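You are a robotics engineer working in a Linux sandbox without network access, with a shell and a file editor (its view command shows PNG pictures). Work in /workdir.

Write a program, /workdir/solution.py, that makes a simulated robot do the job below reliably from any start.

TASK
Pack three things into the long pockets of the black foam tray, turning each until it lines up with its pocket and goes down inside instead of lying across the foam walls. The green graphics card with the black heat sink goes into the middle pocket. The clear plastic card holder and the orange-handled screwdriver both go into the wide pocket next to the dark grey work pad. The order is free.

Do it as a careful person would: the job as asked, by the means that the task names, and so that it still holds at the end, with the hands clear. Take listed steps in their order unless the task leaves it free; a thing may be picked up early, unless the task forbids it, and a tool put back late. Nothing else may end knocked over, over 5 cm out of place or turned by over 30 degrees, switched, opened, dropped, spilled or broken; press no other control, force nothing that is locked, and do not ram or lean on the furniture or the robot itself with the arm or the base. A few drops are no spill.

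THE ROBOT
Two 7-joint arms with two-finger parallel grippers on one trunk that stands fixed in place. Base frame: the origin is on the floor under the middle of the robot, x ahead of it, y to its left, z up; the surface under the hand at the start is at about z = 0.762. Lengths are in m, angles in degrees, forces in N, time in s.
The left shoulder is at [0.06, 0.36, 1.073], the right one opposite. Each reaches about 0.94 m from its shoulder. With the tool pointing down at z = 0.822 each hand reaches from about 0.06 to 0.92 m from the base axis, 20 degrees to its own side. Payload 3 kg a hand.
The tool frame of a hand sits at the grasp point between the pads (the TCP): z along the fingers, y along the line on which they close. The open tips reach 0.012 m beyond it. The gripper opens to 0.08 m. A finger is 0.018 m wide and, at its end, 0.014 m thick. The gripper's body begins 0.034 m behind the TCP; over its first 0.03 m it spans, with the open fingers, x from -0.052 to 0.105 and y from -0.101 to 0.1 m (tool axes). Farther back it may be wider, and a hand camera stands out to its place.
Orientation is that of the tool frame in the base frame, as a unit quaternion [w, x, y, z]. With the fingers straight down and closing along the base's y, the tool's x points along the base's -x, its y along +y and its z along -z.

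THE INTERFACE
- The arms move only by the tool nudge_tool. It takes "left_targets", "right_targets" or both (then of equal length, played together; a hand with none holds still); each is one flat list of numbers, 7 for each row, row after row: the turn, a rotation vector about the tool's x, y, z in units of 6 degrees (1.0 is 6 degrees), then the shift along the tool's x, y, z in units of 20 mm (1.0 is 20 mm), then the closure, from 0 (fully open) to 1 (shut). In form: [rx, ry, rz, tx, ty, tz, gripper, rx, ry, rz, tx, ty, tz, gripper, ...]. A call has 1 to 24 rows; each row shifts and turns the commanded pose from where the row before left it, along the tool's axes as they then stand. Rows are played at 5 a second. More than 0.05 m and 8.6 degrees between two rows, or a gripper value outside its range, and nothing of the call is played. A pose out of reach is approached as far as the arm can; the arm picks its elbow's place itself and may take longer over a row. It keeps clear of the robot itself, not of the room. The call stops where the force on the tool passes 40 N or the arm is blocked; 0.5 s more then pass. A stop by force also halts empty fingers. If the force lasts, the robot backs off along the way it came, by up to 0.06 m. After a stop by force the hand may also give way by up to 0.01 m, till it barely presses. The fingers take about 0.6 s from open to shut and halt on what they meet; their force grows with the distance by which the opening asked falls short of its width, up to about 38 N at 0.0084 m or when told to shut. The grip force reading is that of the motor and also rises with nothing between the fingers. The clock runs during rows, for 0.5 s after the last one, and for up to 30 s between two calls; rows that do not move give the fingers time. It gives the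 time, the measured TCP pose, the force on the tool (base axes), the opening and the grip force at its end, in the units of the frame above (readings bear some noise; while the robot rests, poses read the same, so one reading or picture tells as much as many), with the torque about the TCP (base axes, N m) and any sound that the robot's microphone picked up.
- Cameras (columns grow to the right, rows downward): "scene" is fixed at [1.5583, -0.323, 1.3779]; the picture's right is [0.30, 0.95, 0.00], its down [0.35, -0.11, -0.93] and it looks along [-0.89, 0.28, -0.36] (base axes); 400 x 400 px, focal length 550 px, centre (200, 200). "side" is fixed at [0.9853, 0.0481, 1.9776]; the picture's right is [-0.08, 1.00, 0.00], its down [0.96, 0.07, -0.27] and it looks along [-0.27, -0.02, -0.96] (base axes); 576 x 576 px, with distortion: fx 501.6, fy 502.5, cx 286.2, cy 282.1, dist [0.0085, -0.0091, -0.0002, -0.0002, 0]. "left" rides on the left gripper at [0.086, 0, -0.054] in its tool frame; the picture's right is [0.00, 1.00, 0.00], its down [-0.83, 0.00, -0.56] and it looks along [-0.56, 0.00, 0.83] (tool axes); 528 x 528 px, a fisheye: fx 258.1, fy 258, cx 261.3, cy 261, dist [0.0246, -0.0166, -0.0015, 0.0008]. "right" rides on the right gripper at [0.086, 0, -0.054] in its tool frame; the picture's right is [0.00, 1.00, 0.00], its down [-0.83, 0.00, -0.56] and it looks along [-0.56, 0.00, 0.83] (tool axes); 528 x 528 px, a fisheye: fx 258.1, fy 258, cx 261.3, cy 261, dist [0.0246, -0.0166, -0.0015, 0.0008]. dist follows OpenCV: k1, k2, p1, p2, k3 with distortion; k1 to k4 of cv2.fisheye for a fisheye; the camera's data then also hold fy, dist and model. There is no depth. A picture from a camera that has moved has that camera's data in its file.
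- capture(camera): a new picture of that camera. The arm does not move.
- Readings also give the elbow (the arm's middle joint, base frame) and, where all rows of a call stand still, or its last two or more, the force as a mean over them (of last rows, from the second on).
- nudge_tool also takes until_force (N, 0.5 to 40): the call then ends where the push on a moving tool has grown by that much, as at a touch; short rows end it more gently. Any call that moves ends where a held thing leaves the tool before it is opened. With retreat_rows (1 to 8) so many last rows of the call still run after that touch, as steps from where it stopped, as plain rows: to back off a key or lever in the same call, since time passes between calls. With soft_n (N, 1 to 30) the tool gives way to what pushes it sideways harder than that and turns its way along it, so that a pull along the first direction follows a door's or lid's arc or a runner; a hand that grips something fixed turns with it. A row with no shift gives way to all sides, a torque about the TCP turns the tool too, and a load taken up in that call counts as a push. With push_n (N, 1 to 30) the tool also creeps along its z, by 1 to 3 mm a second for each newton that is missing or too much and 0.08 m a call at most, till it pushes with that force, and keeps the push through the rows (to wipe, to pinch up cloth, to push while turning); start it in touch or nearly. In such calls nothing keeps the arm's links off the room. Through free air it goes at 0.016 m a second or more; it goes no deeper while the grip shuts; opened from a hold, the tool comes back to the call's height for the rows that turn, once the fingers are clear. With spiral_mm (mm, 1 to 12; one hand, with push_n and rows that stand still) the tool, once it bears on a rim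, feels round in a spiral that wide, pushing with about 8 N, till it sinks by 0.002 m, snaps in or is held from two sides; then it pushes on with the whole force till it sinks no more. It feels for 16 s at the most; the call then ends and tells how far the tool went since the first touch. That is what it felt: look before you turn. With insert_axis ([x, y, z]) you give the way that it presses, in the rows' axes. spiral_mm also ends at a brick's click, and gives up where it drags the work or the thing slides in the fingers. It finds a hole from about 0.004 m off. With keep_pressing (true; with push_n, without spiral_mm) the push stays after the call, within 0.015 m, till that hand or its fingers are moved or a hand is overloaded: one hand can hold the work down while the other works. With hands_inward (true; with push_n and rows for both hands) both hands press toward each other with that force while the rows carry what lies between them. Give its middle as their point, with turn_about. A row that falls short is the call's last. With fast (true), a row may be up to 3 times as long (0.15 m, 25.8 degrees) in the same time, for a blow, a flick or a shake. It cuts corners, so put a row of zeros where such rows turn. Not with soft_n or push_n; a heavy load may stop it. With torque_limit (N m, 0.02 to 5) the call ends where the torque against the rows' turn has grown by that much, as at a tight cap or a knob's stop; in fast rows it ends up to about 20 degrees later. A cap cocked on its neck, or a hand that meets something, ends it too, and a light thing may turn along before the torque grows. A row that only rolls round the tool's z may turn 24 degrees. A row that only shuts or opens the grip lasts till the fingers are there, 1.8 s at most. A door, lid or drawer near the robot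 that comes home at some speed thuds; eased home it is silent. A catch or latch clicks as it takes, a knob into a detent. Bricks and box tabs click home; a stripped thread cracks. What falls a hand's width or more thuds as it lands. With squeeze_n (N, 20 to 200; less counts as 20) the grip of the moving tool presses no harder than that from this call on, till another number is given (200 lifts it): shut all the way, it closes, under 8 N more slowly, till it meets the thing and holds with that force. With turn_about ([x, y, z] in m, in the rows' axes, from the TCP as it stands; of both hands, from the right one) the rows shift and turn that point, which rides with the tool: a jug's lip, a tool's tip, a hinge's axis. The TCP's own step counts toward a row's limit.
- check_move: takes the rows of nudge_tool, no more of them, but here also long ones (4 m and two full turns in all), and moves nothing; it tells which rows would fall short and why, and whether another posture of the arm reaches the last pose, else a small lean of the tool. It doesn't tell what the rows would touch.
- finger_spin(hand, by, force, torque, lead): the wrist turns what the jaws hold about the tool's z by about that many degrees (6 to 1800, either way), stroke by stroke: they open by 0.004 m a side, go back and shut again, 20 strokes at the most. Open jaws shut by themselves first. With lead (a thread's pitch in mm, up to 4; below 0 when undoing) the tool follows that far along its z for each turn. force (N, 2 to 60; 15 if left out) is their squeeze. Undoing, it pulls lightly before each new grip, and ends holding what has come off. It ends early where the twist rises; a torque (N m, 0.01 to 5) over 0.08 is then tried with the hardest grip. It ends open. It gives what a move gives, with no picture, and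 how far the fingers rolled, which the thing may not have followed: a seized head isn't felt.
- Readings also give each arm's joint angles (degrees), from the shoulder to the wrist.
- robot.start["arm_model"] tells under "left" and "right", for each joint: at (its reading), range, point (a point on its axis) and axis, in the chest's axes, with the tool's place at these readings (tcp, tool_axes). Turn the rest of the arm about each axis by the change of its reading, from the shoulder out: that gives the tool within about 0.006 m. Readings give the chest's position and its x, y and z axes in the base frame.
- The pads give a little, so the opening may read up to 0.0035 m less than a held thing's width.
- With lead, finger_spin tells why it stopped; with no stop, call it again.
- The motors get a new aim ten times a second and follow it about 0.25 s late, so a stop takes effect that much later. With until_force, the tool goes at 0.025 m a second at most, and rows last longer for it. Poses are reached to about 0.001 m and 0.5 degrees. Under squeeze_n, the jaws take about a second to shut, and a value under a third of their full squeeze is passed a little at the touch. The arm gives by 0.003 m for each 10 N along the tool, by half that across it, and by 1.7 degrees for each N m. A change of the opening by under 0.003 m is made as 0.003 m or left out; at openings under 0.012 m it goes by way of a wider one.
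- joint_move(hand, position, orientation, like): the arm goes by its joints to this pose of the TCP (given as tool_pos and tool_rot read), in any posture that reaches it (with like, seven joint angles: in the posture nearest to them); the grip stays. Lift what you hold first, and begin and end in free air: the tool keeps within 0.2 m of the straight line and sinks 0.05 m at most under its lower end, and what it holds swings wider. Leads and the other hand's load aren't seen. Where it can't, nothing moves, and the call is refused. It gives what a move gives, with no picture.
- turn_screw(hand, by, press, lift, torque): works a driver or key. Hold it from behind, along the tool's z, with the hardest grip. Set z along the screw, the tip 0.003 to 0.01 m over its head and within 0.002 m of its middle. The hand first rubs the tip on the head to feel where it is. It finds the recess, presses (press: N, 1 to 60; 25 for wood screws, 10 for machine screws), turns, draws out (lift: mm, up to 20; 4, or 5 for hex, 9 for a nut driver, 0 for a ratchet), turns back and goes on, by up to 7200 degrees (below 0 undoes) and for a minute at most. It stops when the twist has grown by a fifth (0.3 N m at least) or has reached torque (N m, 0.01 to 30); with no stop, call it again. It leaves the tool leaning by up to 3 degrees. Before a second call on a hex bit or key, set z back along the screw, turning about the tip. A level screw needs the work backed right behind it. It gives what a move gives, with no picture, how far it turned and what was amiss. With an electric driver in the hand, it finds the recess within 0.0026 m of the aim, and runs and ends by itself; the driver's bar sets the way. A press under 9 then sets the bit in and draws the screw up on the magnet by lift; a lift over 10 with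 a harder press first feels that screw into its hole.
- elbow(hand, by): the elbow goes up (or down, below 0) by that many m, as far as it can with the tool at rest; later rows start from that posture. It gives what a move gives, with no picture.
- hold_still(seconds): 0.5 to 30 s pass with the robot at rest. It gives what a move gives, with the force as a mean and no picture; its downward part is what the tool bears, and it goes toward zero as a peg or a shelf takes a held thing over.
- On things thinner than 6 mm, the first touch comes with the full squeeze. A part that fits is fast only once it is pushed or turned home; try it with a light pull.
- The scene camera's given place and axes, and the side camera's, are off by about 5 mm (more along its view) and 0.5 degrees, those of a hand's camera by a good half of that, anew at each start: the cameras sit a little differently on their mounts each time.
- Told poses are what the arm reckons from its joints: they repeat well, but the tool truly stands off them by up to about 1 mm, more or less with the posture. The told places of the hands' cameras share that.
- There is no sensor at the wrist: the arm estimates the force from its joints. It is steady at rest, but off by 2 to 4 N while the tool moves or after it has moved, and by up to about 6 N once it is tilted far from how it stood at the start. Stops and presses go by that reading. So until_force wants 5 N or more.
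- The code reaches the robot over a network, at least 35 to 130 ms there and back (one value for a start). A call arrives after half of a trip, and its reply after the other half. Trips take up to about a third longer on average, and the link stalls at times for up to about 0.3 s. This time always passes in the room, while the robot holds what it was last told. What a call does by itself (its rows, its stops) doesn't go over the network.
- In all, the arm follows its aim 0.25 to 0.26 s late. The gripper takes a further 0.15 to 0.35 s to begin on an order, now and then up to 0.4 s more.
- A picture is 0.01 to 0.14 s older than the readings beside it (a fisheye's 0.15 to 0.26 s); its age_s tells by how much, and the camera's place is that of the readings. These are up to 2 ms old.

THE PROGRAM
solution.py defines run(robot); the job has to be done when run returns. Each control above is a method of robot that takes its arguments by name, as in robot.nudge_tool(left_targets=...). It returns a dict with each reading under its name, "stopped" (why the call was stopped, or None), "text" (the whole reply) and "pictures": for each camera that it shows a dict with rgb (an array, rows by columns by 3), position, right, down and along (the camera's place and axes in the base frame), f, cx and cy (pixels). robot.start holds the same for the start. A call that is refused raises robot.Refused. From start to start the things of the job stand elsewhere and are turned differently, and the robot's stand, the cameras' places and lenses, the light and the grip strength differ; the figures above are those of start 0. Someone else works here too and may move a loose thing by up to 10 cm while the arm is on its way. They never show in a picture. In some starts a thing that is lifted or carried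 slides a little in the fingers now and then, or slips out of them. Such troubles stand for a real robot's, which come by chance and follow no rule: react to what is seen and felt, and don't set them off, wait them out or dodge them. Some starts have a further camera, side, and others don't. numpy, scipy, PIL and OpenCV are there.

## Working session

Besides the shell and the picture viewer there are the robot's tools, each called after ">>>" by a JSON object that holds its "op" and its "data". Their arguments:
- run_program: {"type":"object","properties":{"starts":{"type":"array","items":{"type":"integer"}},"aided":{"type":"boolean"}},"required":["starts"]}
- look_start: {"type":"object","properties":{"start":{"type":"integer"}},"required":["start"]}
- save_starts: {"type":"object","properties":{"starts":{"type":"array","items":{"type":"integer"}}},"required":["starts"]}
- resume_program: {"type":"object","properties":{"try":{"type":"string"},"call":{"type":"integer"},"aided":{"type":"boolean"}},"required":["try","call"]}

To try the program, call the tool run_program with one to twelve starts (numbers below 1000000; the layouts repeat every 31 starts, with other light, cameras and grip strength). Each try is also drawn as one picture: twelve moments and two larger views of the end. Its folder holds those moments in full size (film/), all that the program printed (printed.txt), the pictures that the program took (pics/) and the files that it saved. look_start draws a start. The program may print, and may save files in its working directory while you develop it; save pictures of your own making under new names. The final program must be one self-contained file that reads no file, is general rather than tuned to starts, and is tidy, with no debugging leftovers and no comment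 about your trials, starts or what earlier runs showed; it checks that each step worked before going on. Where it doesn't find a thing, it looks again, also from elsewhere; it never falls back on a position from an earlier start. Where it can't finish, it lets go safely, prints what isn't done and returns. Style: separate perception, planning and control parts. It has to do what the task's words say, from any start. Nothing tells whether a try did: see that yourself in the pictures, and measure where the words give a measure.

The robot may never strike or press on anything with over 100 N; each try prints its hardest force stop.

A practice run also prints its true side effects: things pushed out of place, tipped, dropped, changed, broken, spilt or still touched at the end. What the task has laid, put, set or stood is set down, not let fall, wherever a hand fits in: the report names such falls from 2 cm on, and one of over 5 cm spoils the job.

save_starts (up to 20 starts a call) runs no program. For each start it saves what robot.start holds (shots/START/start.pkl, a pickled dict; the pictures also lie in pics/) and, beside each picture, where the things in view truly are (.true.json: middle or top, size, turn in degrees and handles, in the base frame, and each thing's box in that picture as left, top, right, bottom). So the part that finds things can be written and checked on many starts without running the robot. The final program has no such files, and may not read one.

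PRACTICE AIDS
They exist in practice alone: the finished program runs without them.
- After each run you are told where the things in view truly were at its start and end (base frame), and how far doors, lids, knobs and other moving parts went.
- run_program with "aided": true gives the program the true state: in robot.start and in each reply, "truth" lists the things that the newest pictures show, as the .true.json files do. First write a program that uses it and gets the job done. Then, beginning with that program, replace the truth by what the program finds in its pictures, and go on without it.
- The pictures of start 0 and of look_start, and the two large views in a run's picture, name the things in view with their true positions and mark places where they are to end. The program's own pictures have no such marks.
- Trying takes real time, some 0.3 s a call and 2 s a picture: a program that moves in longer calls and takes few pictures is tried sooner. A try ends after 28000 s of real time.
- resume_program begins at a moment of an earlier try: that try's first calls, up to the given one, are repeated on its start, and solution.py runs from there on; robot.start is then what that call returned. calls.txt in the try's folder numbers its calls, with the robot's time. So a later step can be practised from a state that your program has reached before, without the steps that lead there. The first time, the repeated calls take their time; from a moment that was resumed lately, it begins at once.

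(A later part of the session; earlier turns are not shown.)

```bash
cd /workdir; cat src/a_head.py src/b_shapes.py
```

```text
"""Pack the graphics card, the card holder and the screwdriver into the foam tray.

Parts: shapes (what the things measure), perception (outline matching in the hand cameras),
planning (reach, clearance, grasps, placements) and control (moves, checks, retries).

Poses are 4 x 4 matrices, in m. Once the tray is found, all is reckoned in the tray frame: its
origin lies on the floor under the middle of the wide pocket's bench-side end, x runs along the
pockets, y points toward the work pad and z up.
"""
import contextlib
import copy
import functools
import itertools
from dataclasses import dataclass, replace

import cv2
import numpy as np
from scipy.spatial import cKDTree
from scipy.spatial.transform import Rotation

RANDOM = np.random.default_rng(0)


# ======================================================================================
# Poses
# ======================================================================================

def shift(x=0.0, y=0.0, z=0.0):
    pose = np.eye(4)
    pose[:3, 3] = x, y, z
    return pose


def turn(axes, degrees):
    rotations = Rotation.from_euler(axes, degrees, degrees=True).as_matrix()
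    return compose(rotations, np.zeros(rotations.shape[:-1]))


def compose(rotations, positions):
    poses = np.zeros(np.shape(positions)[:-1] + (4, 4))
    poses[..., :3, :3], poses[..., :3, 3], poses[..., 3, 3] = rotations, positions, 1.0
    return poses


def apply(poses, points):
    """The points (k, 3) as each of the poses (..., 4, 4) carries them: (..., k, 3)."""
    return points @ np.swapaxes(poses[..., :3, :3], -1, -2) + poses[..., None, :3, 3]


def rotation_between(a, b):
    """Rotation vector, in the outer frame, that turns the poses a into the poses b."""
    return Rotation.from_matrix(b[..., :3, :3] @ np.swapaxes(a[..., :3, :3], -1, -2)).as_rotvec()


def degrees_between(a, b):
    return np.degrees(np.linalg.norm(rotation_between(a, b), axis=-1))


def distance_between(a, b):
    return np.linalg.norm(a[..., :3, 3] - b[..., :3, 3], axis=-1)


def heading(pose):
    """Direction of the pose's x axis seen from above, in degrees."""
    return np.degrees(np.arctan2(pose[..., 1, 0], pose[..., 0, 0]))


def tilt(poses):
    """By how many degrees tools point away from straight down."""
    return np.degrees(np.arccos(np.clip(-poses[..., 2, 2], -1, 1)))


def blend(a, b, shares):
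    """Poses on the straight way from a to b."""
    shares = np.reshape(shares, (-1, 1))
    return compose(Rotation.from_rotvec(shares * rotation_between(a, b)).as_matrix() @ a[..., :3, :3],
                   a[..., :3, 3] + shares * (b - a)[..., :3, 3])


def raised(poses, by):
    poses = np.array(poses)
    poses[..., 2, 3] += by
    return poses


def wrapped(angle):
    return (angle + np.pi) % (2 * np.pi) - np.pi


inverse = np.linalg.inv
ABOUT = turn("z", 180)
DOWN = turn("y", 180)  # fingers straight down, camera on the -x side


# ======================================================================================
# Shapes
# ======================================================================================

BENCH_TOP, POCKET_FLOOR, FOAM_TOP, PAD_TOP = 0.762, 0.777, 0.8556, 0.8575
POCKET_LENGTH = 0.537
WIDE_POCKET, MIDDLE_POCKET = (-0.0485, 0.0485), (-0.196, -0.090)
BENCH = (-0.342, -0.063), (-0.129, 0.95)
FOAM = (-0.03, 0.565), (-0.307, 0.106)
WORK_AREA = (-0.4, 0.38), (-0.26, 0.75)  # where the things are looked for

# The work station as blocks (x span, y span, top, turn); later ones replace earlier ones.
STATION = [((-0.063, 0.7), (-0.9, 1.2), 0.765, 0),  # conveyor
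           (*BENCH, BENCH_TOP, 0),
           ((-0.045, 0.58), (-0.32, 0.65), POCKET_FLOOR, 0),  # pallet
           (*FOAM, FOAM_TOP, 0),
           ((0.0, POCKET_LENGTH), WIDE_POCKET, POCKET_FLOOR, 0),
           ((0.0, POCKET_LENGTH), MIDDLE_POCKET, POCKET_FLOOR, 0),
           ((0.304, 0.387), WIDE_POCKET, 0.802, 0),  # fan, stored at the wide pocket's far end
           ((0.387, POCKET_LENGTH), WIDE_POCKET, FOAM_TOP, 0),  # hard disk, which leans there
           ((-0.033, 0.58), (0.095, 0.635), PAD_TOP, 0),  # work pad, with room for its rim
           ((0.0, 0.6), (0.635, 1.2), 0.9, 0),  # parts bins
           ((0.085, 0.5), (0.167, 0.55), 1.04, 3),  # computer case
           ((0.015, 0.375), (-0.30, -0.257), 0.98, 0),  # its side panel, which leans outward
           ((0.015, 0.375), (-0.30, -0.269), 1.095, 0),
           ((0.52, 0.7), (-0.9, 1.2), 1.3, 0)]  # room for the shelves behind the conveyor

OPEN = 0.08
CAMERA_PLACE, CAMERA_AXIS = np.array([0.086, 0.0, -0.054]), np.array([-0.562, 0.0, 0.827])
# Blocks of the gripper in the tool frame: its body, a bracket and the camera.
HAND_BLOCKS = [((-0.016, 0.016), (-0.098, 0.098), (-0.040, -0.034)),
               ((-0.020, 0.020), (-0.102, 0.102), (-0.115, -0.040)),
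               ((-0.052, -0.020), (-0.018, 0.018), (-0.082, -0.045)),
               ((0.070, 0.105), (-0.016, 0.016), (-0.085, -0.050))]
# Sections of a finger: z, and how far its inner and outer sides lie outside the opening.
FINGER = np.array([(0.012, 0.0, 0.0145), (-0.005, 0.0, 0.015), (-0.022, 0.016, 0.026), (-0.035, 0.008, 0.026)])


def steps(span, spacing):
    return np.linspace(*span, 1 + int(np.ceil(abs(span[1] - span[0]) / spacing)))


def block(xs, ys, zs, spacing, faces=False):
    """Points on the edges of a block, or all over its faces."""
    points = np.array(list(itertools.product(*(steps(span, spacing) for span in (xs, ys, zs)))))
    at_ends = np.isclose(points[:, :, None], np.array([xs, ys, zs])).any(2).sum(1)
    return points[at_ends >= (1 if faces else 2)]


def finger_sections(width):
    """Corners of the fingers' sections: (finger, section, corner, 3)."""
    return np.array([[[(x, side * (width / 2 + y), z) for x in (-0.009, 0.009) for y in ys]
                      for z, *ys in FINGER] for side in (-1, 1)])


HAND_BODY = np.vstack([block(*spans, 0.01) for spans in HAND_BLOCKS[:1] + HAND_BLOCKS[2:]]
                      + [block(*HAND_BLOCKS[1], 0.015)])


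def finger_points(width):
    """The corners of the fingers' sections, and points all along their outer edges."""
    zs = np.linspace(FINGER[0, 0], FINGER[2, 0], 14)
    outer = width / 2 + np.interp(-zs, -FINGER[:, 0], FINGER[:, 2])
    return np.vstack([finger_sections(width).reshape(-1, 3)]
                     + [np.c_[np.full(len(zs), x), side * outer, zs] for x in (-0.009, 0.009) for side in (-1, 1)])


def hand_points(width):
    return np.vstack([HAND_BODY, finger_points(width)])


# Cues are made of the logarithms of red, green and blue, so that steps in them do not depend on
# the camera's brightness or colour cast. A step of 1 is a clear edge.
CUES = {"pale": lambda r, g, b: np.minimum(r, b + 0.1) / 0.12,
        "dark": lambda r, g, b: -g / 0.3,
        "green": lambda r, g, b: (g - 0.8 * r - 0.2 * b) / 0.15,
        "foam": lambda r, g, b: (r - 0.5 * g) / 0.15,
        "gold": lambda r, g, b: (r - b) / 0.5,
        "blue": lambda r, g, b: (b - 0.4 * r - 0.6 * g) / 0.3,
        "orange": lambda r, g, b: np.clip(np.minimum(r - g - 0.15, g - b) / 0.15, 0, 3),
        "any": lambda r, g, b: (r + 3 * g + b) / 1.0}


class Outline:
    """Points on the edges that a thing shows, each with its outward direction and its cue."""

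    def __init__(self, spacing, share_needed=0.85):
        self.spacing = spacing
        self.share_needed = share_needed  # of the points that must be in view for a full score
        self.points, self.normals = np.zeros((2, 0, 3), np.float32)
        self.depths, self.cues = np.zeros(0, np.float32), np.zeros(0, str)

    def line(self, cue, a, b, normal, depth=1.0):
        """An edge from a to b; the cue is higher for as far as `depth` inside it."""
        count = max(1, round(np.linalg.norm(np.subtract(b, a)) / self.spacing))
        along = (np.arange(count)[:, None] + 0.5) / count
        self.points = np.float32([*self.points, *(a + along * np.subtract(b, a))])
        self.normals = np.float32([*self.normals] + [np.divide(normal, np.linalg.norm(normal))] * count)
        self.depths = np.float32([*self.depths] + [depth] * count)
        self.cues = np.append(self.cues, [cue] * count)
        return self

    def box(self, cue, xs, ys, z, depth=None, hole=False):
        """The four edges of a level rectangle."""
        sign = -1 if hole else 1
        depth = min(np.ptp(xs), np.ptp(ys)) / 2 if depth is None else depth
        for end, side in enumerate((-sign, sign)):
            self.line(cue, (xs[end], ys[0], z), (xs[end], ys[1], z), (side, 0, 0), depth)
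            self.line(cue, (xs[0], ys[end], z), (xs[1], ys[end], z), (0, side, 0), depth)
        return self

    def as_seen(self, poses):
        """For poses of the thing in a camera's frame: those of the outline, and how much each counts."""
        return poses, 1.0


class RoundOutline(Outline):
    """That of a thing which is round about its x axis: it turns to face the camera."""

    def as_seen(self, poses):
        axis, ray = poses[:, :3, 0], poses[:, :3, 3]
        side = np.cross(axis, ray) * np.where((axis * ray).sum(1, keepdims=True) < 0, -1, 1)
        across = np.linalg.norm(side, axis=1, keepdims=True) + 1e-9
        poses[:, :3, 1], poses[:, :3, 2] = side / across, np.cross(axis, side / across)
        return poses, np.minimum(1, 1.8 * across / np.linalg.norm(ray, axis=1, keepdims=True))


def fingers_outline():
    """The open fingers, as their own camera sees them."""
    outline = Outline(0.002, share_needed=0)
    outline.line("any", (0.0164, -0.025, -0.0341), (0.0164, 0.025, -0.0341), (0, 0, 1))
    for s in (-1, 1):
        for cue, a, b, normal, depth in (
                ("dark", (0.009, 0.05, 0.0105), (0.009, 0.05, -0.0045), (0, 1, 0), 0.004),
                ("dark", (0.007, 0.05, -0.0052), (-0.008, 0.0495, -0.0052), (0, 1, -1), 0.004),
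                ("any", (0.009, 0.0553, 0.0105), (0.009, 0.0553, -0.0045), (0, 1, 0), 0.002),
                ("any", (0.009, 0.041, 0.0105), (0.009, 0.055, 0.0105), (0, 0, 1), 1),
                ("any", (0.0105, 0.056, -0.0065), (0.0105, 0.0664, -0.022), (0, 0.83, 0.56), 1),
                ("any", (0.0105, 0.0664, -0.023), (0.0105, 0.0664, -0.032), (0, 1, 0), 1),
                ("any", (-0.0105, 0.0495, -0.006), (-0.0105, 0.057, -0.019), (0, -0.83, -0.56), 1)):
            a, b, normal = np.multiply([a, b, normal], (1, s, 1))
            outline.line(cue, a + (-0.0016, 0, 0.0009), b + (-0.0016, 0, 0.0009), normal, depth)
    return outline


def rims_outline(xs):
    """A stretch of the long rims of both pockets."""
    outline = Outline(0.004)
    for y, inward in zip(WIDE_POCKET + MIDDLE_POCKET, itertools.cycle((1, -1))):
        outline.line("foam", (xs[0], y, FOAM_TOP), (xs[1], y, FOAM_TOP), (0, inward, 0), 0.02)
    return outline


def tray_outline():
    outline = Outline(0.015, share_needed=0)
    for ys in (WIDE_POCKET, MIDDLE_POCKET):
        outline.box("foam", (0, POCKET_LENGTH), ys, FOAM_TOP, depth=0.02, hole=True)
        outline.line("foam", (0, ys[0], FOAM_TOP), (0, ys[1], FOAM_TOP), (1, 0, 0), 0.015)
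    outline.line("foam", (-0.03, -0.26, FOAM_TOP), (-0.03, 0.05, FOAM_TOP), (-1, 0, 0), 0.015)
    outline.line("foam", (0, -0.245, FOAM_TOP), (0.15, -0.245, FOAM_TOP), (0, -1, 0), 0.02)
    outline.line("green", (-0.03, 0.12, PAD_TOP), (-0.03, 0.4, PAD_TOP), (1, 0, 0), 0.003)
    return outline.line("green", (0, 0.11, PAD_TOP), (0.4, 0.11, PAD_TOP), (0, 1, 0), 0.008)


@dataclass(eq=False)
class Grasp:
    pose: np.ndarray  # of the tool, in the thing's frame
    squared: np.ndarray  # the same once the closing fingers have centred the thing and turned it square
    width: float
    opening: float
    cost: float


def grasp_at(place, lean, width, opening, cost, roll=0, skew=0, aside=0.0, rise=0.0):
    """A grasp from above that closes along the place's y axis and leans about that axis."""
    tool = shift(z=rise) @ turn("y", lean) @ DOWN
    askew = shift(y=aside) @ turn("z", skew) @ turn("x", roll)
    return Grasp(place @ askew @ tool, place @ tool, width, opening, cost)


@dataclass(eq=False)
class Thing:
    """A thing of the job. Its x axis runs along its length."""
    name: str
    pocket: tuple
    outline: Outline
    skin: np.ndarray  # points all over it
    middle: np.ndarray  # of its mass
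    rests: list  # its poses on a level surface at z = 0, the usual one first, then upside down
    grasps: list
    sure_score: float  # from which a fit is believed where the thing was not expected
    blind_side: float = 0.0  # cost of having the camera toward its +x end or, below 0, its -x end
    swing: float = 0.0  # by how many degrees it may be let turn between the pads

    def __post_init__(self):
        self.skin = self.skin[np.argsort(self.skin[:, 0])]
        self.points, self.corners = self.thinned(0.011), self.thinned(0.035)
        self.rests = [shift(z=-apply(rest, self.skin)[:, 2].min()) @ rest for rest in self.rests]
        self.grasps = [grasp for grasp in self.grasps if self.clears_hand(grasp)]
        self.grasps = [replace(grasp, pose=grasp.pose @ about, squared=grasp.squared @ about,
                               cost=grasp.cost + max(0, self.blind_side * np.sign((grasp.squared @ about)[0, 0])))
                       for grasp in self.grasps for about in (np.eye(4), ABOUT)]

    @property
    def is_round(self):
        return isinstance(self.outline, RoundOutline)

    def thinned(self, spacing):
        """Its outermost points, and others at about the given spacing."""
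        outermost = (self.skin @ np.array(list(itertools.product((-1, -0.1, 0.1, 1), repeat=3))).T).argmax(0)
        others = np.unique(np.round(self.skin / spacing), axis=0, return_index=True)[1]
        return self.skin[np.union1d(outermost, others)]

    def rest_for(self, held):
        """The flat rest in which the thing is best laid down when it is held at this pose in the tool."""
        return min(range(len(self.rests[:2])), key=lambda number: tilt(self.rests[number] @ inverse(held)))

    def clears_hand(self, grasp):
        points = apply(inverse(grasp.pose), self.skin)
        return not any(((points > low - 0.002) & (points < high + 0.002)).all(1).any()
                       for low, high in np.transpose(HAND_BLOCKS, (0, 2, 1)))


def graphics_card():
    sink = (-0.014, 0.060), (-0.026, 0.020)
    outline = Outline(0.005).box("dark", *sink, 0.013)
    outline.box("gold", (-0.030, 0.050), (-0.042, -0.034), 0.002)
    outline.box("blue", (-0.076, -0.062), (-0.0205, 0.0075), 0.013)
    outline.line("any", (-0.075, 0.027, 0.002), (0.078, 0.027, 0.002), (0, 1, 0), 0.003)
    outline.line("any", (0.078, -0.034, 0.002), (0.078, 0.027, 0.002), (1, 0, 0), 0.003)
    outline.line("any", (-0.075, -0.034, 0.002), (-0.032, -0.034, 0.002), (0, -1, 0))
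    outline.line("pale", (-0.0775, -0.0425, 0.015), (-0.0775, 0.0425, 0.015), (-1, 0, 0), 0)
    skin = np.vstack([block(*spans, 0.003, faces=True) for spans in (
        ((-0.078, 0.078), (-0.034, 0.027), (0, 0.003)), ((-0.03, 0.05), (-0.042, -0.034), (0, 0.003)),
        (*sink, (0.003, 0.014)), ((-0.079, -0.077), (-0.0425, 0.0425), (0, 0.015)))])
    grasps = [grasp_at(shift(x, -0.003, 0.0172 + abs(lean) * 1e-4), lean, 0.046, 0.062,
                       abs(x - 0.025) / 0.05 + (lean / 20) ** 2 + abs(roll) / 5, roll)
              for x in (0.005, 0.025, 0.045) for lean in range(-32, 33, 8) for roll in (-6, 0, 6)]
    return Thing("graphics card", MIDDLE_POCKET, outline, skin, np.array([0.005, -0.003, 0.006]),
                 [np.eye(4)], grasps, 0.48, blind_side=1.0)


def card_holder():
    """A plate with a rim, and a V-shaped spring strip that stands out over one side."""
    plate, strip = ((-0.0685, 0.0685), (-0.012, 0.0355)), (-0.0392, -0.019)
    tip, ends = (-0.038, 0.044), ((0.033, 0.031), (0.033, 0.005))
    outline = Outline(0.005).box("pale", *plate, 0.0095, depth=0.0007)
    outline.line("pale", (0.031, -0.012, 0.0095), (0.031, 0.0355, 0.0095), (1, 0, 0), 0)
    outline.line("pale", (strip[0], *tip), (strip[1], *tip), (0, -1, 0))
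    for xs in ((-0.0535, -0.04), (0.04, 0.0535)):
        outline.box("pale", xs, (-0.002, 0.0255), 0.002, hole=True)
    for (x, side), end in itertools.product(zip(strip, (-1, 1)), ends):
        outline.line("pale", (x, *tip), (x, *end), (side, 0, 0), 0.01)
    skin = np.vstack([block(*plate, (0, 0.01), 0.003, faces=True)]
                     + [np.linspace((x, *tip), (x, *end), 25) for x in steps(strip, 0.003) for end in ends])
    upturned, on_edge = turn("YX", (13, -170)), turn("x", -93)
    by_strip, by_plate, over = (0.02, 0.045), (0.0475, 0.068), turn("x", 180)
    ways = [(shift(-0.029, -0.008, 0.035) @ turn("z", 90), range(-56, 41, 8), by_strip, 0.0),
            (shift(0.012, 0.012, 0.015), range(-40, 41, 8), by_plate, 0.4),
            (shift(0.0, 0.012, 0.002) @ over, range(-40, 41, 8), by_plate, 0.4),
            (shift(-0.029, -0.018, 0.036) @ turn("ZY", (90, -90)), range(-32, 33, 16), by_strip, 1.0),
            (shift(-0.029, -0.026, 0.0305) @ turn("ZY", (90, -165)), range(-8, 33, 8), (0.02, 0.038), 2.0)]
    for end, side in itertools.product((-1, 1), (np.eye(4), over)):
        ways.append((shift(0.055 * end, 0.012, 0.005) @ side @ turn("y", 40 * end), (-25, 0, 25), by_plate, 4.0))
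    grasps = [grasp_at(place, lean, *jaws, cost + (lean / 25) ** 2 + (roll / 5.5) ** 2, roll)
              for place, leans, jaws, cost in ways for lean in leans for roll in (-13, -6, 0, 6, 13)]
    return Thing("card holder", WIDE_POCKET, outline, skin, np.array([0.0, 0.01, 0.008]),
                 [np.eye(4), upturned, on_edge], grasps, 0.6)


def screwdriver():
    """Its origin is the middle of the handle, its x axis points to the tip."""
    profile = ((-0.055, 0.0115), (-0.053, 0.0135), (-0.043, 0.0158), (-0.015, 0.016), (0.005, 0.015),
               (0.023, 0.0128), (0.043, 0.0135), (0.053, 0.0135), (0.054, 0.003), (0.187, 0.003))
    outline = RoundOutline(0.004)
    for s in (-1, 1):
        for (x0, r0), (x1, r1) in zip(profile[1:5], profile[2:6]):
            outline.line("orange", (x0, s * r0, 0), (x1, s * r1, 0), (0, s, 0), 0.006)
        outline.line("orange", (0.043, s * 0.0135, 0), (0.052, s * 0.0135, 0), (0, s, 0), 0.01)
        outline.line("orange", (-0.055, s * 0.011, -0.006), (-0.055, 0, -0.0125), (-1, 0, -0.5), 0.01)
        outline.line("orange", (0.053, s * 0.011, 0.007), (0.053, 0, 0.013), (1, 0, 0.5), 0.004)
        outline.line("orange", (0.042, s * 0.01, -0.007), (0.042, 0, -0.0125), (-1, 0, 0), 0.004)
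    for x, s in zip((0.06, 0.085, 0.11, 0.135, 0.16), itertools.cycle((-1, 1))):
        outline.line("any", (x, s * 0.003, 0), (x + 0.016, s * 0.003, 0), (0, s, 0), 0.003)
    xs = steps((-0.055, 0.187), 0.003)
    skin = np.array([(x, r * np.cos(a), r * np.sin(a)) for x, r in zip(xs, np.interp(xs, *zip(*profile)))
                     for a in np.radians(np.arange(0, 360, 30 if r > 0.005 else 90))])
    grasps = [grasp_at(shift(x), -lean, 0.031, opening,
                       cost + tightness + (lean / 45) ** 2 + (skew / 9) ** 2 + (roll / 8) ** 2,
                       roll, skew, aside, rise=0.003 + 0.0004 * abs(roll))
              for x, cost in ((-0.042, 3.0), (-0.037, 1.2), (-0.032, 0.5), (-0.012, 0.0))
              for lean in (0, 15, 30, 38, 45, 52) for skew in (-8, 0, 4, 8, 12) for roll in (-13, -8, 0, 4, 8, 13)
              for opening, aside, tightness in ((0.06, 0.0, 0.0), (0.043, 0.0, 0.85), (0.043, -0.003, 3.0))]
    return Thing("screwdriver", WIDE_POCKET, outline, skin, np.array([0.015, 0.0, 0.0]), [turn("y", 2.5)],
                 grasps, 0.55, blind_side=-8.0, swing=40.0)


MARGINS = np.array([-0.003, 0.001, 0.002, 0.003, 0.005, 0.008, 0.016])
SHRUNK, TIGHT, WIDENED, ROOMY = 0, 1, 4, 5  # indices of margins


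class Terrain:
    """A height map of the station and of things on it, widened sideways by each of the margins."""
    CELL, CORNER, SIZE = 0.001, np.array([-0.42, -0.42]), (1050, 1400)
    UNIT = np.float32(0.00002)  # of the heights, which are kept as whole numbers to save memory

    def __init__(self, things=()):
        heights, piled = np.zeros((2, *self.SIZE), np.uint16)
        for xs, ys, top, yaw in STATION:
            corners = apply(turn("z", yaw), np.array([(x, y, 0) for x in xs for y in ys]))[[0, 1, 3, 2]]
            cells = (corners[:, :2] - self.CORNER) / self.CELL - 0.5
            cv2.fillConvexPoly(heights, np.int32(np.round(16 * cells[:, ::-1])), round(top / self.UNIT), shift=4)
        for thing, pose in things:
            points = apply(pose, thing.skin)
            np.maximum.at(piled.ravel(), self.cells(points), np.uint16(np.clip(points[:, 2], 0, 1.3) / self.UNIT))
        heights = np.maximum(heights, cv2.dilate(piled, np.ones((4, 4), np.uint8)))
        squares = [np.ones((2 * round(abs(margin) / self.CELL) + 1,) * 2, np.uint8) for margin in MARGINS]
        self.layers = [(cv2.dilate if margin > 0 else cv2.erode)(heights, square).ravel()
                       for margin, square in zip(MARGINS, squares)]

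    def cells(self, points):
        rows, columns = (np.clip(((points[..., i] - self.CORNER[i]) / self.CELL).astype(np.int32),
                                 0, self.SIZE[i] - 1) for i in range(2))
        return rows * self.SIZE[1] + columns

    def above(self, points, margin):
        """How high each point lies over the terrain."""
        return points[..., 2] - self.UNIT * self.layers[margin][self.cells(points)]

    def lay(self, thing, poses):
        """The poses, raised or lowered till the thing just touches the terrain."""
        return raised(poses, -self.above(apply(poses, thing.points), SHRUNK).min(-1))

    def gaps(self, points):
        """How far sets of points (..., k, 3) can sink, for each margin from TIGHT on."""
        cells, heights = self.cells(points), np.float32(points[..., 2])
        return np.stack([(heights - self.UNIT * layer[cells]).min(-1) for layer in self.layers[TIGHT:]], -1)

    def room(self, poses, points):
        """The gaps under the points (k, 3) as each of the poses (..., 4, 4) carries them."""
        parts = np.array_split(np.float32(poses).reshape(-1, 4, 4), 1 + poses.size * len(points) // 2_000_000)
        gaps = np.vstack([self.gaps(apply(part, np.float32(points))) for part in parts])
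        return gaps.reshape(poses.shape[:-2] + gaps.shape[1:])

    def hides(self, eyes, points, margin=SHRUNK):
        """Whether the terrain hides each of the points (k, 3) from each of the eyes (n, 3)."""
        return np.any([self.above(points + share * (eyes[:, None] - points), margin) < 0
                       for share in np.linspace(0.02, 0.9, 45)], 0)


BARE_STATION = Terrain()
TRAY = tray_outline()
```

```bash
cd /workdir; cat src/c_perc.py; cat dev/lg.py
```

```text
# ======================================================================================
# Perception
# ======================================================================================
# Outlines are projected into the pictures and scored, from -1 to 1, by the steps of their cues.

TRAY_SEEN, HELD_SEEN = 0.35, 0.2  # scores from which a fit is believed
BENEFIT_OF_DOUBT = 0.15  # by so much a thing may score less where it is likely to be
LEVEL = [(0, 0)]  # pitches and rolls at which a lying thing is looked for
SLANTS = LEVEL + [slant for slant in itertools.product((-55, -35, -17, 0, 17, 35, 55), (-30, 0, 30)) if any(slant)]


class View:
    """One picture of a fisheye hand camera, with the camera's and the tool's poses."""

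    def __init__(self, picture, camera, tool, width):
        self.picture, self.camera, self.tool, self.width = picture, camera, tool, width
        self.logs = np.log(picture["rgb"].astype(np.float32) + 8.0).transpose(2, 0, 1)
        self.cues_used, self.blurred = [], {}  # the pictures of the cues last asked for, by their blur
        rows, columns = self.logs.shape[1:]
        self.clear = np.zeros((rows, columns), np.uint8)
        cv2.circle(self.clear, (round(picture["cx"]), round(picture["cy"])), int(0.535 * columns), 1, -1)
        self.clear[[0, -1]] = 0

    def mask(self, points):
        """Leave out what a solid with these corners (tool frame) hides."""
        pixels = self.pixels(apply(inverse(self.camera) @ self.tool, points))
        hull = cv2.convexHull(pixels.round().astype(np.int32))
        cv2.fillConvexPoly(self.clear, hull, 0)
        cv2.polylines(self.clear, [hull], True, 0, 9)
        self.blurred.clear()

    def mask_held(self, points):
        """Leave out what a long thing with these points (tool frame, in order along it) hides."""
        for part in np.array_split(points, 10):
            self.mask(part)

    def mask_hand(self):
        """Leave out what the gripper hides."""
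        rim = np.array([(0.019, y, -0.035) for y in np.linspace(-0.12, 0.12, 25)])
        rows, columns = self.clear.shape
        body = np.vstack([self.pixels(apply(inverse(self.camera) @ self.tool, rim)),
                          [(2 * columns, rows), (-columns, rows)]])
        cv2.fillPoly(self.clear, [body.round().astype(np.int32)], 0)
        self.clear = cv2.erode(self.clear, np.ones((9, 9), np.uint8))
        for sections in finger_sections(self.width):
            for part in np.hstack([sections[1:], sections[:-1]]):
                self.mask(part)
        return self

    def pixels(self, points):
        """Pixels of points given in the camera's frame."""
        x, y, z = (points[..., i].astype(np.float32) for i in range(3))
        radius = np.sqrt(x * x + y * y) + np.float32(1e-9)
        angle = np.arctan2(radius, z)
        k1, k2, k3, k4 = (float(k) for k in self.picture["dist"])
        a2 = np.minimum(angle * angle, 2.0)
        gain = angle * (1 + a2 * (k1 + a2 * (k2 + a2 * (k3 + a2 * k4)))) / radius
        return np.stack([float(self.picture["f"]) * gain * x + float(self.picture["cx"]),
                         float(self.picture["fy"]) * gain * y + float(self.picture["cy"])], -1)

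    def sample(self, points, cues, blur):
        """Values of the cues at points (n, k, 3) of the camera's frame; NaN where hidden."""
        blur = 2.0 ** (np.round(2 * np.log2(np.clip(blur, 0.7, 8.0))) / 2)
        if not set(cues) <= set(self.cues_used):
            self.cues_used, self.blurred = sorted(set(cues)), {}
        if blur not in self.blurred:
            layers = [cv2.GaussianBlur(CUES[cue](*self.logs), (0, 0), blur) for cue in self.cues_used]
            self.blurred[blur] = np.vstack(np.where(self.clear, layers, np.nan))
        pixels, rows = self.pixels(points), len(self.clear)
        pixels[..., 1] = np.clip(pixels[..., 1], 0, rows - 1) + rows * np.searchsorted(self.cues_used, cues)
        return cv2.remap(self.blurred[blur], pixels, None, cv2.INTER_LINEAR, borderValue=np.nan)

    def cue_at(self, points, cue):
        return self.sample(apply(inverse(self.camera), points)[:, None], [cue], 0.7)[:, 0]

    def commands(self, points, terrain):
        """Which of the points are in plain view: in the picture, unhidden, near and seen from above."""
        eye = self.camera[:3, 3]
        ranges = np.linalg.norm(eye - points, axis=1)
        plain = (ranges < 0.75) & (eye[2] - points[:, 2] > 0.45 * ranges)
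        if plain.any():
            near = points[plain]
            plain[plain] = np.isfinite(self.cue_at(near, "pale")) & ~terrain.hides(eye[None], near)[0]
        return plain

    def responses(self, outline, poses, scale, every=1):
        """How well each edge point shows (-1 to 1, NaN if hidden) for each pose, at a scale in m."""
        points, normals, depths, cues = (values[::every] for values in
                                         (outline.points, outline.normals, outline.depths, outline.cues))
        seen, weights = outline.as_seen(np.float32(inverse(self.camera) @ poses))
        distance = np.linalg.norm(apply(seen, outline.points.mean(0, keepdims=True)), axis=-1).mean()
        scale, blur = np.float32(scale), 0.5 * scale * self.picture["f"] / distance
        inside, outside = points - np.minimum(scale, depths[:, None]) * normals, points + scale * normals
        step = self.sample(apply(seen, inside), cues, blur) - self.sample(apply(seen, outside), cues, blur)
        step = step / np.sqrt(1 + step * step)
        return weights * np.where(cues == "any", 1.4 * np.abs(step) - 0.4, step)


def match(outline, views, poses, scale, every=1):
    """Score of each pose: the mean response of the edge points, with hidden ones counting little."""
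    scores = []
    for part in np.array_split(poses, 1 + len(poses) * len(outline.points) // (100_000 * every)):
        responses = np.hstack([view.responses(outline, part, scale, every) for view in views])
        shown = np.isfinite(responses).sum(1)
        total = responses.shape[1]
        counted = np.maximum(0.75 * shown + 0.25 * total, outline.share_needed * total / len(views))
        scores.append(np.nansum(responses, 1) / counted)
    return np.concatenate(scores)


def refine(outline, views, pose, spread, scales, settle=None, count=120):
    """Improve a pose by the cross-entropy method; gives the pose and its score.

    spread: how far it may be off along x, y, z (m) and about them (degrees); zeros stay fixed.
    settle: gives for trial poses those that are possible instead, and how unlikely they are."""
    spread = np.r_[spread[:3], np.radians(spread[3:])]
    mean, cover = np.zeros(6), np.eye(6)

    def tried(trials):
        moves = trials * spread
        poses = compose(Rotation.from_rotvec(moves[:, 3:]).as_matrix() @ pose[:3, :3], pose[:3, 3] + moves[:, :3])
        poses, doubts = settle(poses, moves[:, 2]) if settle else (poses, 0.0)
        return poses, doubts + 0.001 * (trials ** 2).sum(1)

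    for scale in np.repeat(scales, 4):
        trials = mean + RANDOM.standard_normal((count, 6)) @ np.linalg.cholesky(cover).T
        poses, doubts = tried(trials)
        best = trials[np.argsort(doubts - match(outline, views, poses, scale))[:count // 8]]
        cover = 0.3 * cover + 0.7 * (best - mean).T @ (best - mean) / len(best) + 1e-5 * np.eye(6)
        mean = best.mean(0)
    poses, _ = tried(np.array([mean, best[0]]))
    scores = match(outline, views, poses, scales[-1])
    return poses[scores.argmax()], scores.max()


def sweep(outline, views, batches, scale, keep):
    """The best few of many poses, no two of them alike. The poses come in batches, all much the same."""
    poses = np.vstack([batch[np.argsort(-match(outline, views, batch, scale, every=5))[:max(300, len(batch) // 20)]]
                       for batch in batches])
    poses = poses[np.argsort(-match(outline, views, poses, scale))[:max(300, len(poses) // 20)]]
    found = []
    while len(poses) and len(found) < keep:
        found.append(poses[0])
        poses = poses[(distance_between(poses[0], poses) > 2 * scale) | (degrees_between(poses[0], poses) > 25)]
    return found


def grid(xs, ys, spacing, z=0.0):
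    return np.array(list(itertools.product(steps(xs, spacing), steps(ys, spacing), [z])))


def pose_grid(places, attitude, yaws):
    """The attitude, turned by each of the yaws, at each of the places (n, 3)."""
    turned = np.float32(turn("z", yaws[:, None]) @ attitude)
    poses = np.repeat(turned[None], len(places), 0)
    poses[..., :3, 3] += places[:, None]
    return poses.reshape(-1, 4, 4)


def scales_for(views, point, coarsest):
    """Scales from the coarsest down to the finest that the views resolve at that point."""
    finest = 1.8 * min(np.linalg.norm(view.camera[:3, 3] - point) / view.picture["f"] for view in views)
    return np.geomspace(max(coarsest, finest), max(finest, 0.001), 4)


def find_mount(picture, told_mount):
    """Where a hand's camera sits on the tool, from how it sees its open fingers."""
    view = View(picture, told_mount, np.eye(4), OPEN)
    fingers, score = refine(fingers_outline(), [view], np.eye(4), (0.003, 0.003, 0.003, 0, 0, 0),
                            (0.003, 0.002, 0.001, 0.0006))
    return inverse(fingers) @ told_mount if score > 0.3 else told_mount


def find_tray(views):
    """The tray's pose anywhere in front of the robot, or None."""
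    poses = pose_grid(grid((0.35, 1.0), (-0.5, 0.4), 0.015), np.eye(4), np.arange(-90, 91, 3))
    fits = [refine(TRAY, views, pose, (0.008, 0.008, 0, 0, 0, 1.5), (0.008, 0.004, 0.002))
            for pose in sweep(TRAY, views, [poses], 0.011, 8)]
    pose, score = max(fits, key=lambda fit: fit[1])
    return pose if score > TRAY_SEEN else None


def tray_offset(view):
    """Where a close view shows the tray, which is known to some millimetres; or None."""
    pose, score = refine(TRAY, [view], np.eye(4), (0.006, 0.006, 0, 0, 0, 0.6), (0.009, 0.0033, 0.0012))
    return pose if score > TRAY_SEEN else None


def rims_offset(view):
    """How far aside a view from just above a pocket shows its rims to lie; 0 if it does not tell."""
    eye = view.camera[:3, 3]
    rims = rims_outline(np.clip(eye[0] + np.array([-0.12, 0.12]), 0.005, POCKET_LENGTH))
    offsets = steps((-0.007, 0.007), 0.00025)
    responses = view.responses(rims, compose(np.eye(3), offsets[:, None] * (0, 1, 0)), 0.0012)
    shown = np.isfinite(responses).all(0)
    if shown.sum() < 12:
        return 0.0
    scores = np.average(responses[:, shown], 1, 1 / ((rims.points[shown] - eye) ** 2).sum(1) ** 2)
    if scores.max() < TRAY_SEEN:
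        return 0.0
    return np.average(offsets, weights=np.maximum(0, scores - 0.8 * scores.max()))


def find_clutter(view):
    """Points of the pockets' floors on which something lies: those that show dark or not green."""
    floor = np.vstack([grid((0.007, POCKET_LENGTH - 0.007), (low + 0.007, high - 0.007), 0.003, POCKET_FLOOR)
                       for low, high in (WIDE_POCKET, MIDDLE_POCKET)])
    floor = floor[~BARE_STATION.hides(view.camera[None, :3, 3], floor + (0, 0, 0.002), WIDENED)[0]]
    foam = grid((0.0, 0.3), (MIDDLE_POCKET[1] + 0.01, WIDE_POCKET[0] - 0.01), 0.01, FOAM_TOP)
    darkness = view.cue_at(floor, "dark")
    return floor[(view.cue_at(floor, "green") < np.nanmedian(view.cue_at(foam, "green")) + 0.7)
                 | (darkness > np.nanmedian(darkness) + 1.7)]


def without_roll(pose, up):
    """The pose of a round thing, turned about its x axis till its z axis is nearest to `up`."""
    _, y, z = up @ pose[:3, :3]
    return pose @ turn("x", np.degrees(np.arctan2(-y, z)))


def fit_lying(thing, views, terrain, pose, tilt_spread=0.0, reach=0.006):
    """Fit a thing that lies on the terrain near the given pose; gives its pose and score."""
    def settle(poses, offsets):
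        poses = raised(terrain.lay(thing, poses), abs(offsets))
        heights = apply(poses, thing.middle[None])[:, 0, 2]
        return poses, 4 * np.minimum(heights - heights.min(), 0.03)

    spread = (reach, reach, tilt_spread / 4000, tilt_spread, tilt_spread, 5)
    pose, score = refine(thing.outline, views, pose, spread, scales_for(views, pose[:3, 3], 0.7 * reach), settle)
    return without_roll(pose, np.array([0, 0, 1])) if thing.is_round else pose, score


def level(thing, pose):
    """The resting pose that is nearest to the given one."""
    rest = max(thing.rests, key=lambda rest: rest[2, :3] @ pose[2, :3])
    return compose(turn("z", heading(pose @ inverse(rest)))[:3, :3] @ rest[:3, :3], pose[:3, 3])


def best_fit(thing, views, terrain, guesses):
    """The best fit from some guesses; the thing lies level and upright unless else fits clearly better."""
    def merit(fit):
        poses = np.array([fit[0], terrain.lay(thing, level(thing, fit[0]))])
        height, level_height = apply(poses, thing.middle[None])[:, 0, 2]
        return fit[1] - 0.05 * (fit[0][2, 2] < 0.5) - np.clip(8 * (height - level_height), 0, 0.2)

    if not guesses:
        return None, 0.0
    fits = [fit_lying(thing, views, terrain, level(thing, guess)) for guess in guesses]
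    fits.sort(key=merit, reverse=True)
    starts = [pose for pose, _ in fits[:2]]
    starts += [guess for guess in guesses if degrees_between(guess, level(thing, guess)) > 5]
    slanted = max((fit_lying(thing, views, terrain, pose, 9) for pose in starts), key=merit)
    return slanted if merit(slanted) > merit(fits[0]) + 0.06 else fits[0]


def lying_poses(thing, terrain, places, rest, slants):
    """Poses of a thing on the terrain at these places; slanted ones only where they lie lower than level ones."""
    likely, level_heights = [], None
    for slant in slants:
        attitude = turn("YX", slant) @ shift(*-apply(rest, thing.middle[None])[0]) @ rest
        poses = pose_grid(places, attitude, np.arange(0, 360, 9))
        poses[:, 2, 3] -= terrain.above(apply(poses, np.float32(thing.corners)), SHRUNK).min(1)
        heights = apply(poses, np.float32(thing.middle[None]))[:, 0, 2]
        level_heights = heights if level_heights is None else level_heights
        likely.append(poses[heights <= level_heights])
    return np.vstack(likely)


def guess_lying(thing, views, terrain, xs, ys, slants):
    """Search a stretch of the terrain for a thing; gives the likeliest poses, roughly."""
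    places = grid(np.clip(xs, *WORK_AREA[0]), np.clip(ys, *WORK_AREA[1]), 0.008)
    places[:, 2] = -terrain.above(places, SHRUNK)
    places = places[(places[:, 2] > BENCH_TOP - 0.01) & (places[:, 2] < PAD_TOP + 0.01)]
    places = places[np.any([view.commands(places + (0, 0, 0.02), terrain) for view in views], 0)]
    if not len(places):
        return []
    parts, guesses = np.array_split(RANDOM.permutation(places), 1 + len(places) // 250), []
    for rest in thing.rests:
        batches = (lying_poses(thing, terrain, part, rest, slants) for part in parts)
        guesses += sweep(thing.outline, views, batches, 0.005, 6 if rest is thing.rests[0] else 3)
    return [pose.astype(float) for pose in guesses]


def fit_held(thing, view, held, slide=0.003, degrees=5):
    """Fit a thing between the fingers near the pose `held` (tool frame); gives that pose and its score.

    It can slide along the pads and turn between them, but hardly in any other way."""
    in_tool = copy.copy(view)
    in_tool.camera = inverse(view.tool) @ view.camera

    def about_pads(poses, _):
        turns = compose(poses[:, :3, :3] @ held[:3, :3].T, poses[:, :3, 3] - held[:3, 3])
        return turns @ held, 0.0

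    skew = degrees / 2 if thing.is_round else 0.0
    pose, score = refine(thing.outline, [in_tool], held, (slide, 0.0004, slide, skew, degrees, skew),
                         scales_for([in_tool], held[:3, 3], 1.3 * slide), about_pads)
    return without_roll(pose, held[:3, 2]) if thing.is_round else pose, score


def lies_in_the_open(thing, pose):
    """Whether the thing lies flat, its usual side up, and outside the tray."""
    in_tray = all(low < value < high for value, (low, high) in zip(pose[:2, 3], FOAM))
    return pose[2, :3] @ thing.rests[0][2, :3] > 0.97 and not in_tray


def is_packed(thing, pose):
    """Whether all of the thing lies inside its pocket, under the foam's top."""
    points = apply(pose, thing.points)
    low, high = (0, thing.pocket[0], 0), (POCKET_LENGTH, thing.pocket[1], FOAM_TOP - 0.008)
    return bool(((points > np.subtract(low, 0.008)) & (points < np.add(high, 0.008))).all())
from t1 import *
import cam,glob
np.set_printoptions(precision=2,suppress=True,linewidth=170)
TH={t.name:t for t in (graphics_card(),screwdriver(),card_holder())}
def rundir(n):
    n=str(n); r,_,st=n.partition('.')
    return glob.glob(f'/workdir/runs/{int(r):03d}_start{st or "*"}')[0]
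def load(n): return pickle.load(open(rundir(n)+'/log.pkl','rb'))
def V(e): return View(e['picture'],e['camera'],e['tool'],e['width']).mask_hand()
def desc(p): return f"{(p[:3,3]*1000).round(1)} ypr{Rotation.from_matrix(p[:3,:3]).as_euler('ZYX',degrees=True).round(1)}"
def err(a,b):
    d=inverse(b)@a; return np.r_[d[:3,3]*1000,np.degrees(Rotation.from_matrix(d[:3,:3]).as_rotvec())]
def show(e,k=1.5,mark=True,fits=None,crop=None):
    v=V(e); im=cv2.resize(e['picture']['rgb'],None,fx=k,fy=k,interpolation=cv2.INTER_CUBIC)
    if fits is None:
        fits=[(n,f[0]) for n,f in e.get('fits',{}).items() if f[0] is not None]
        if 'held' in e: fits.append((e['held'][0],e['tool']@e['held'][1]))
    if mark:
        for n,p in fits: im=draw(v,TH[n].outline,p,k,im)
    return im[:int(440*k)]
def sheet(ims,cols=3):
    while len(ims)%cols: ims.append(ims[0]*0)
    cam.save('m.png',np.vstack([np.hstack(ims[i:i+cols]) for i in range(0,len(ims),cols)]))
if __name__=='__main__':
    ims=[]
    for a in sys.argv[1:]:
        r,ids=a.split(':'); L=load(r)
        for i in ids.split(','):
            im=show(L[int(i.rstrip('n'))],1.25,not i.endswith('n')); cv2.putText(im,f'{r}:{i}',(5,20),0,.6,(255,255,0),1); ims.append(im)
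    sheet(ims,min(3,len(ims)))
```

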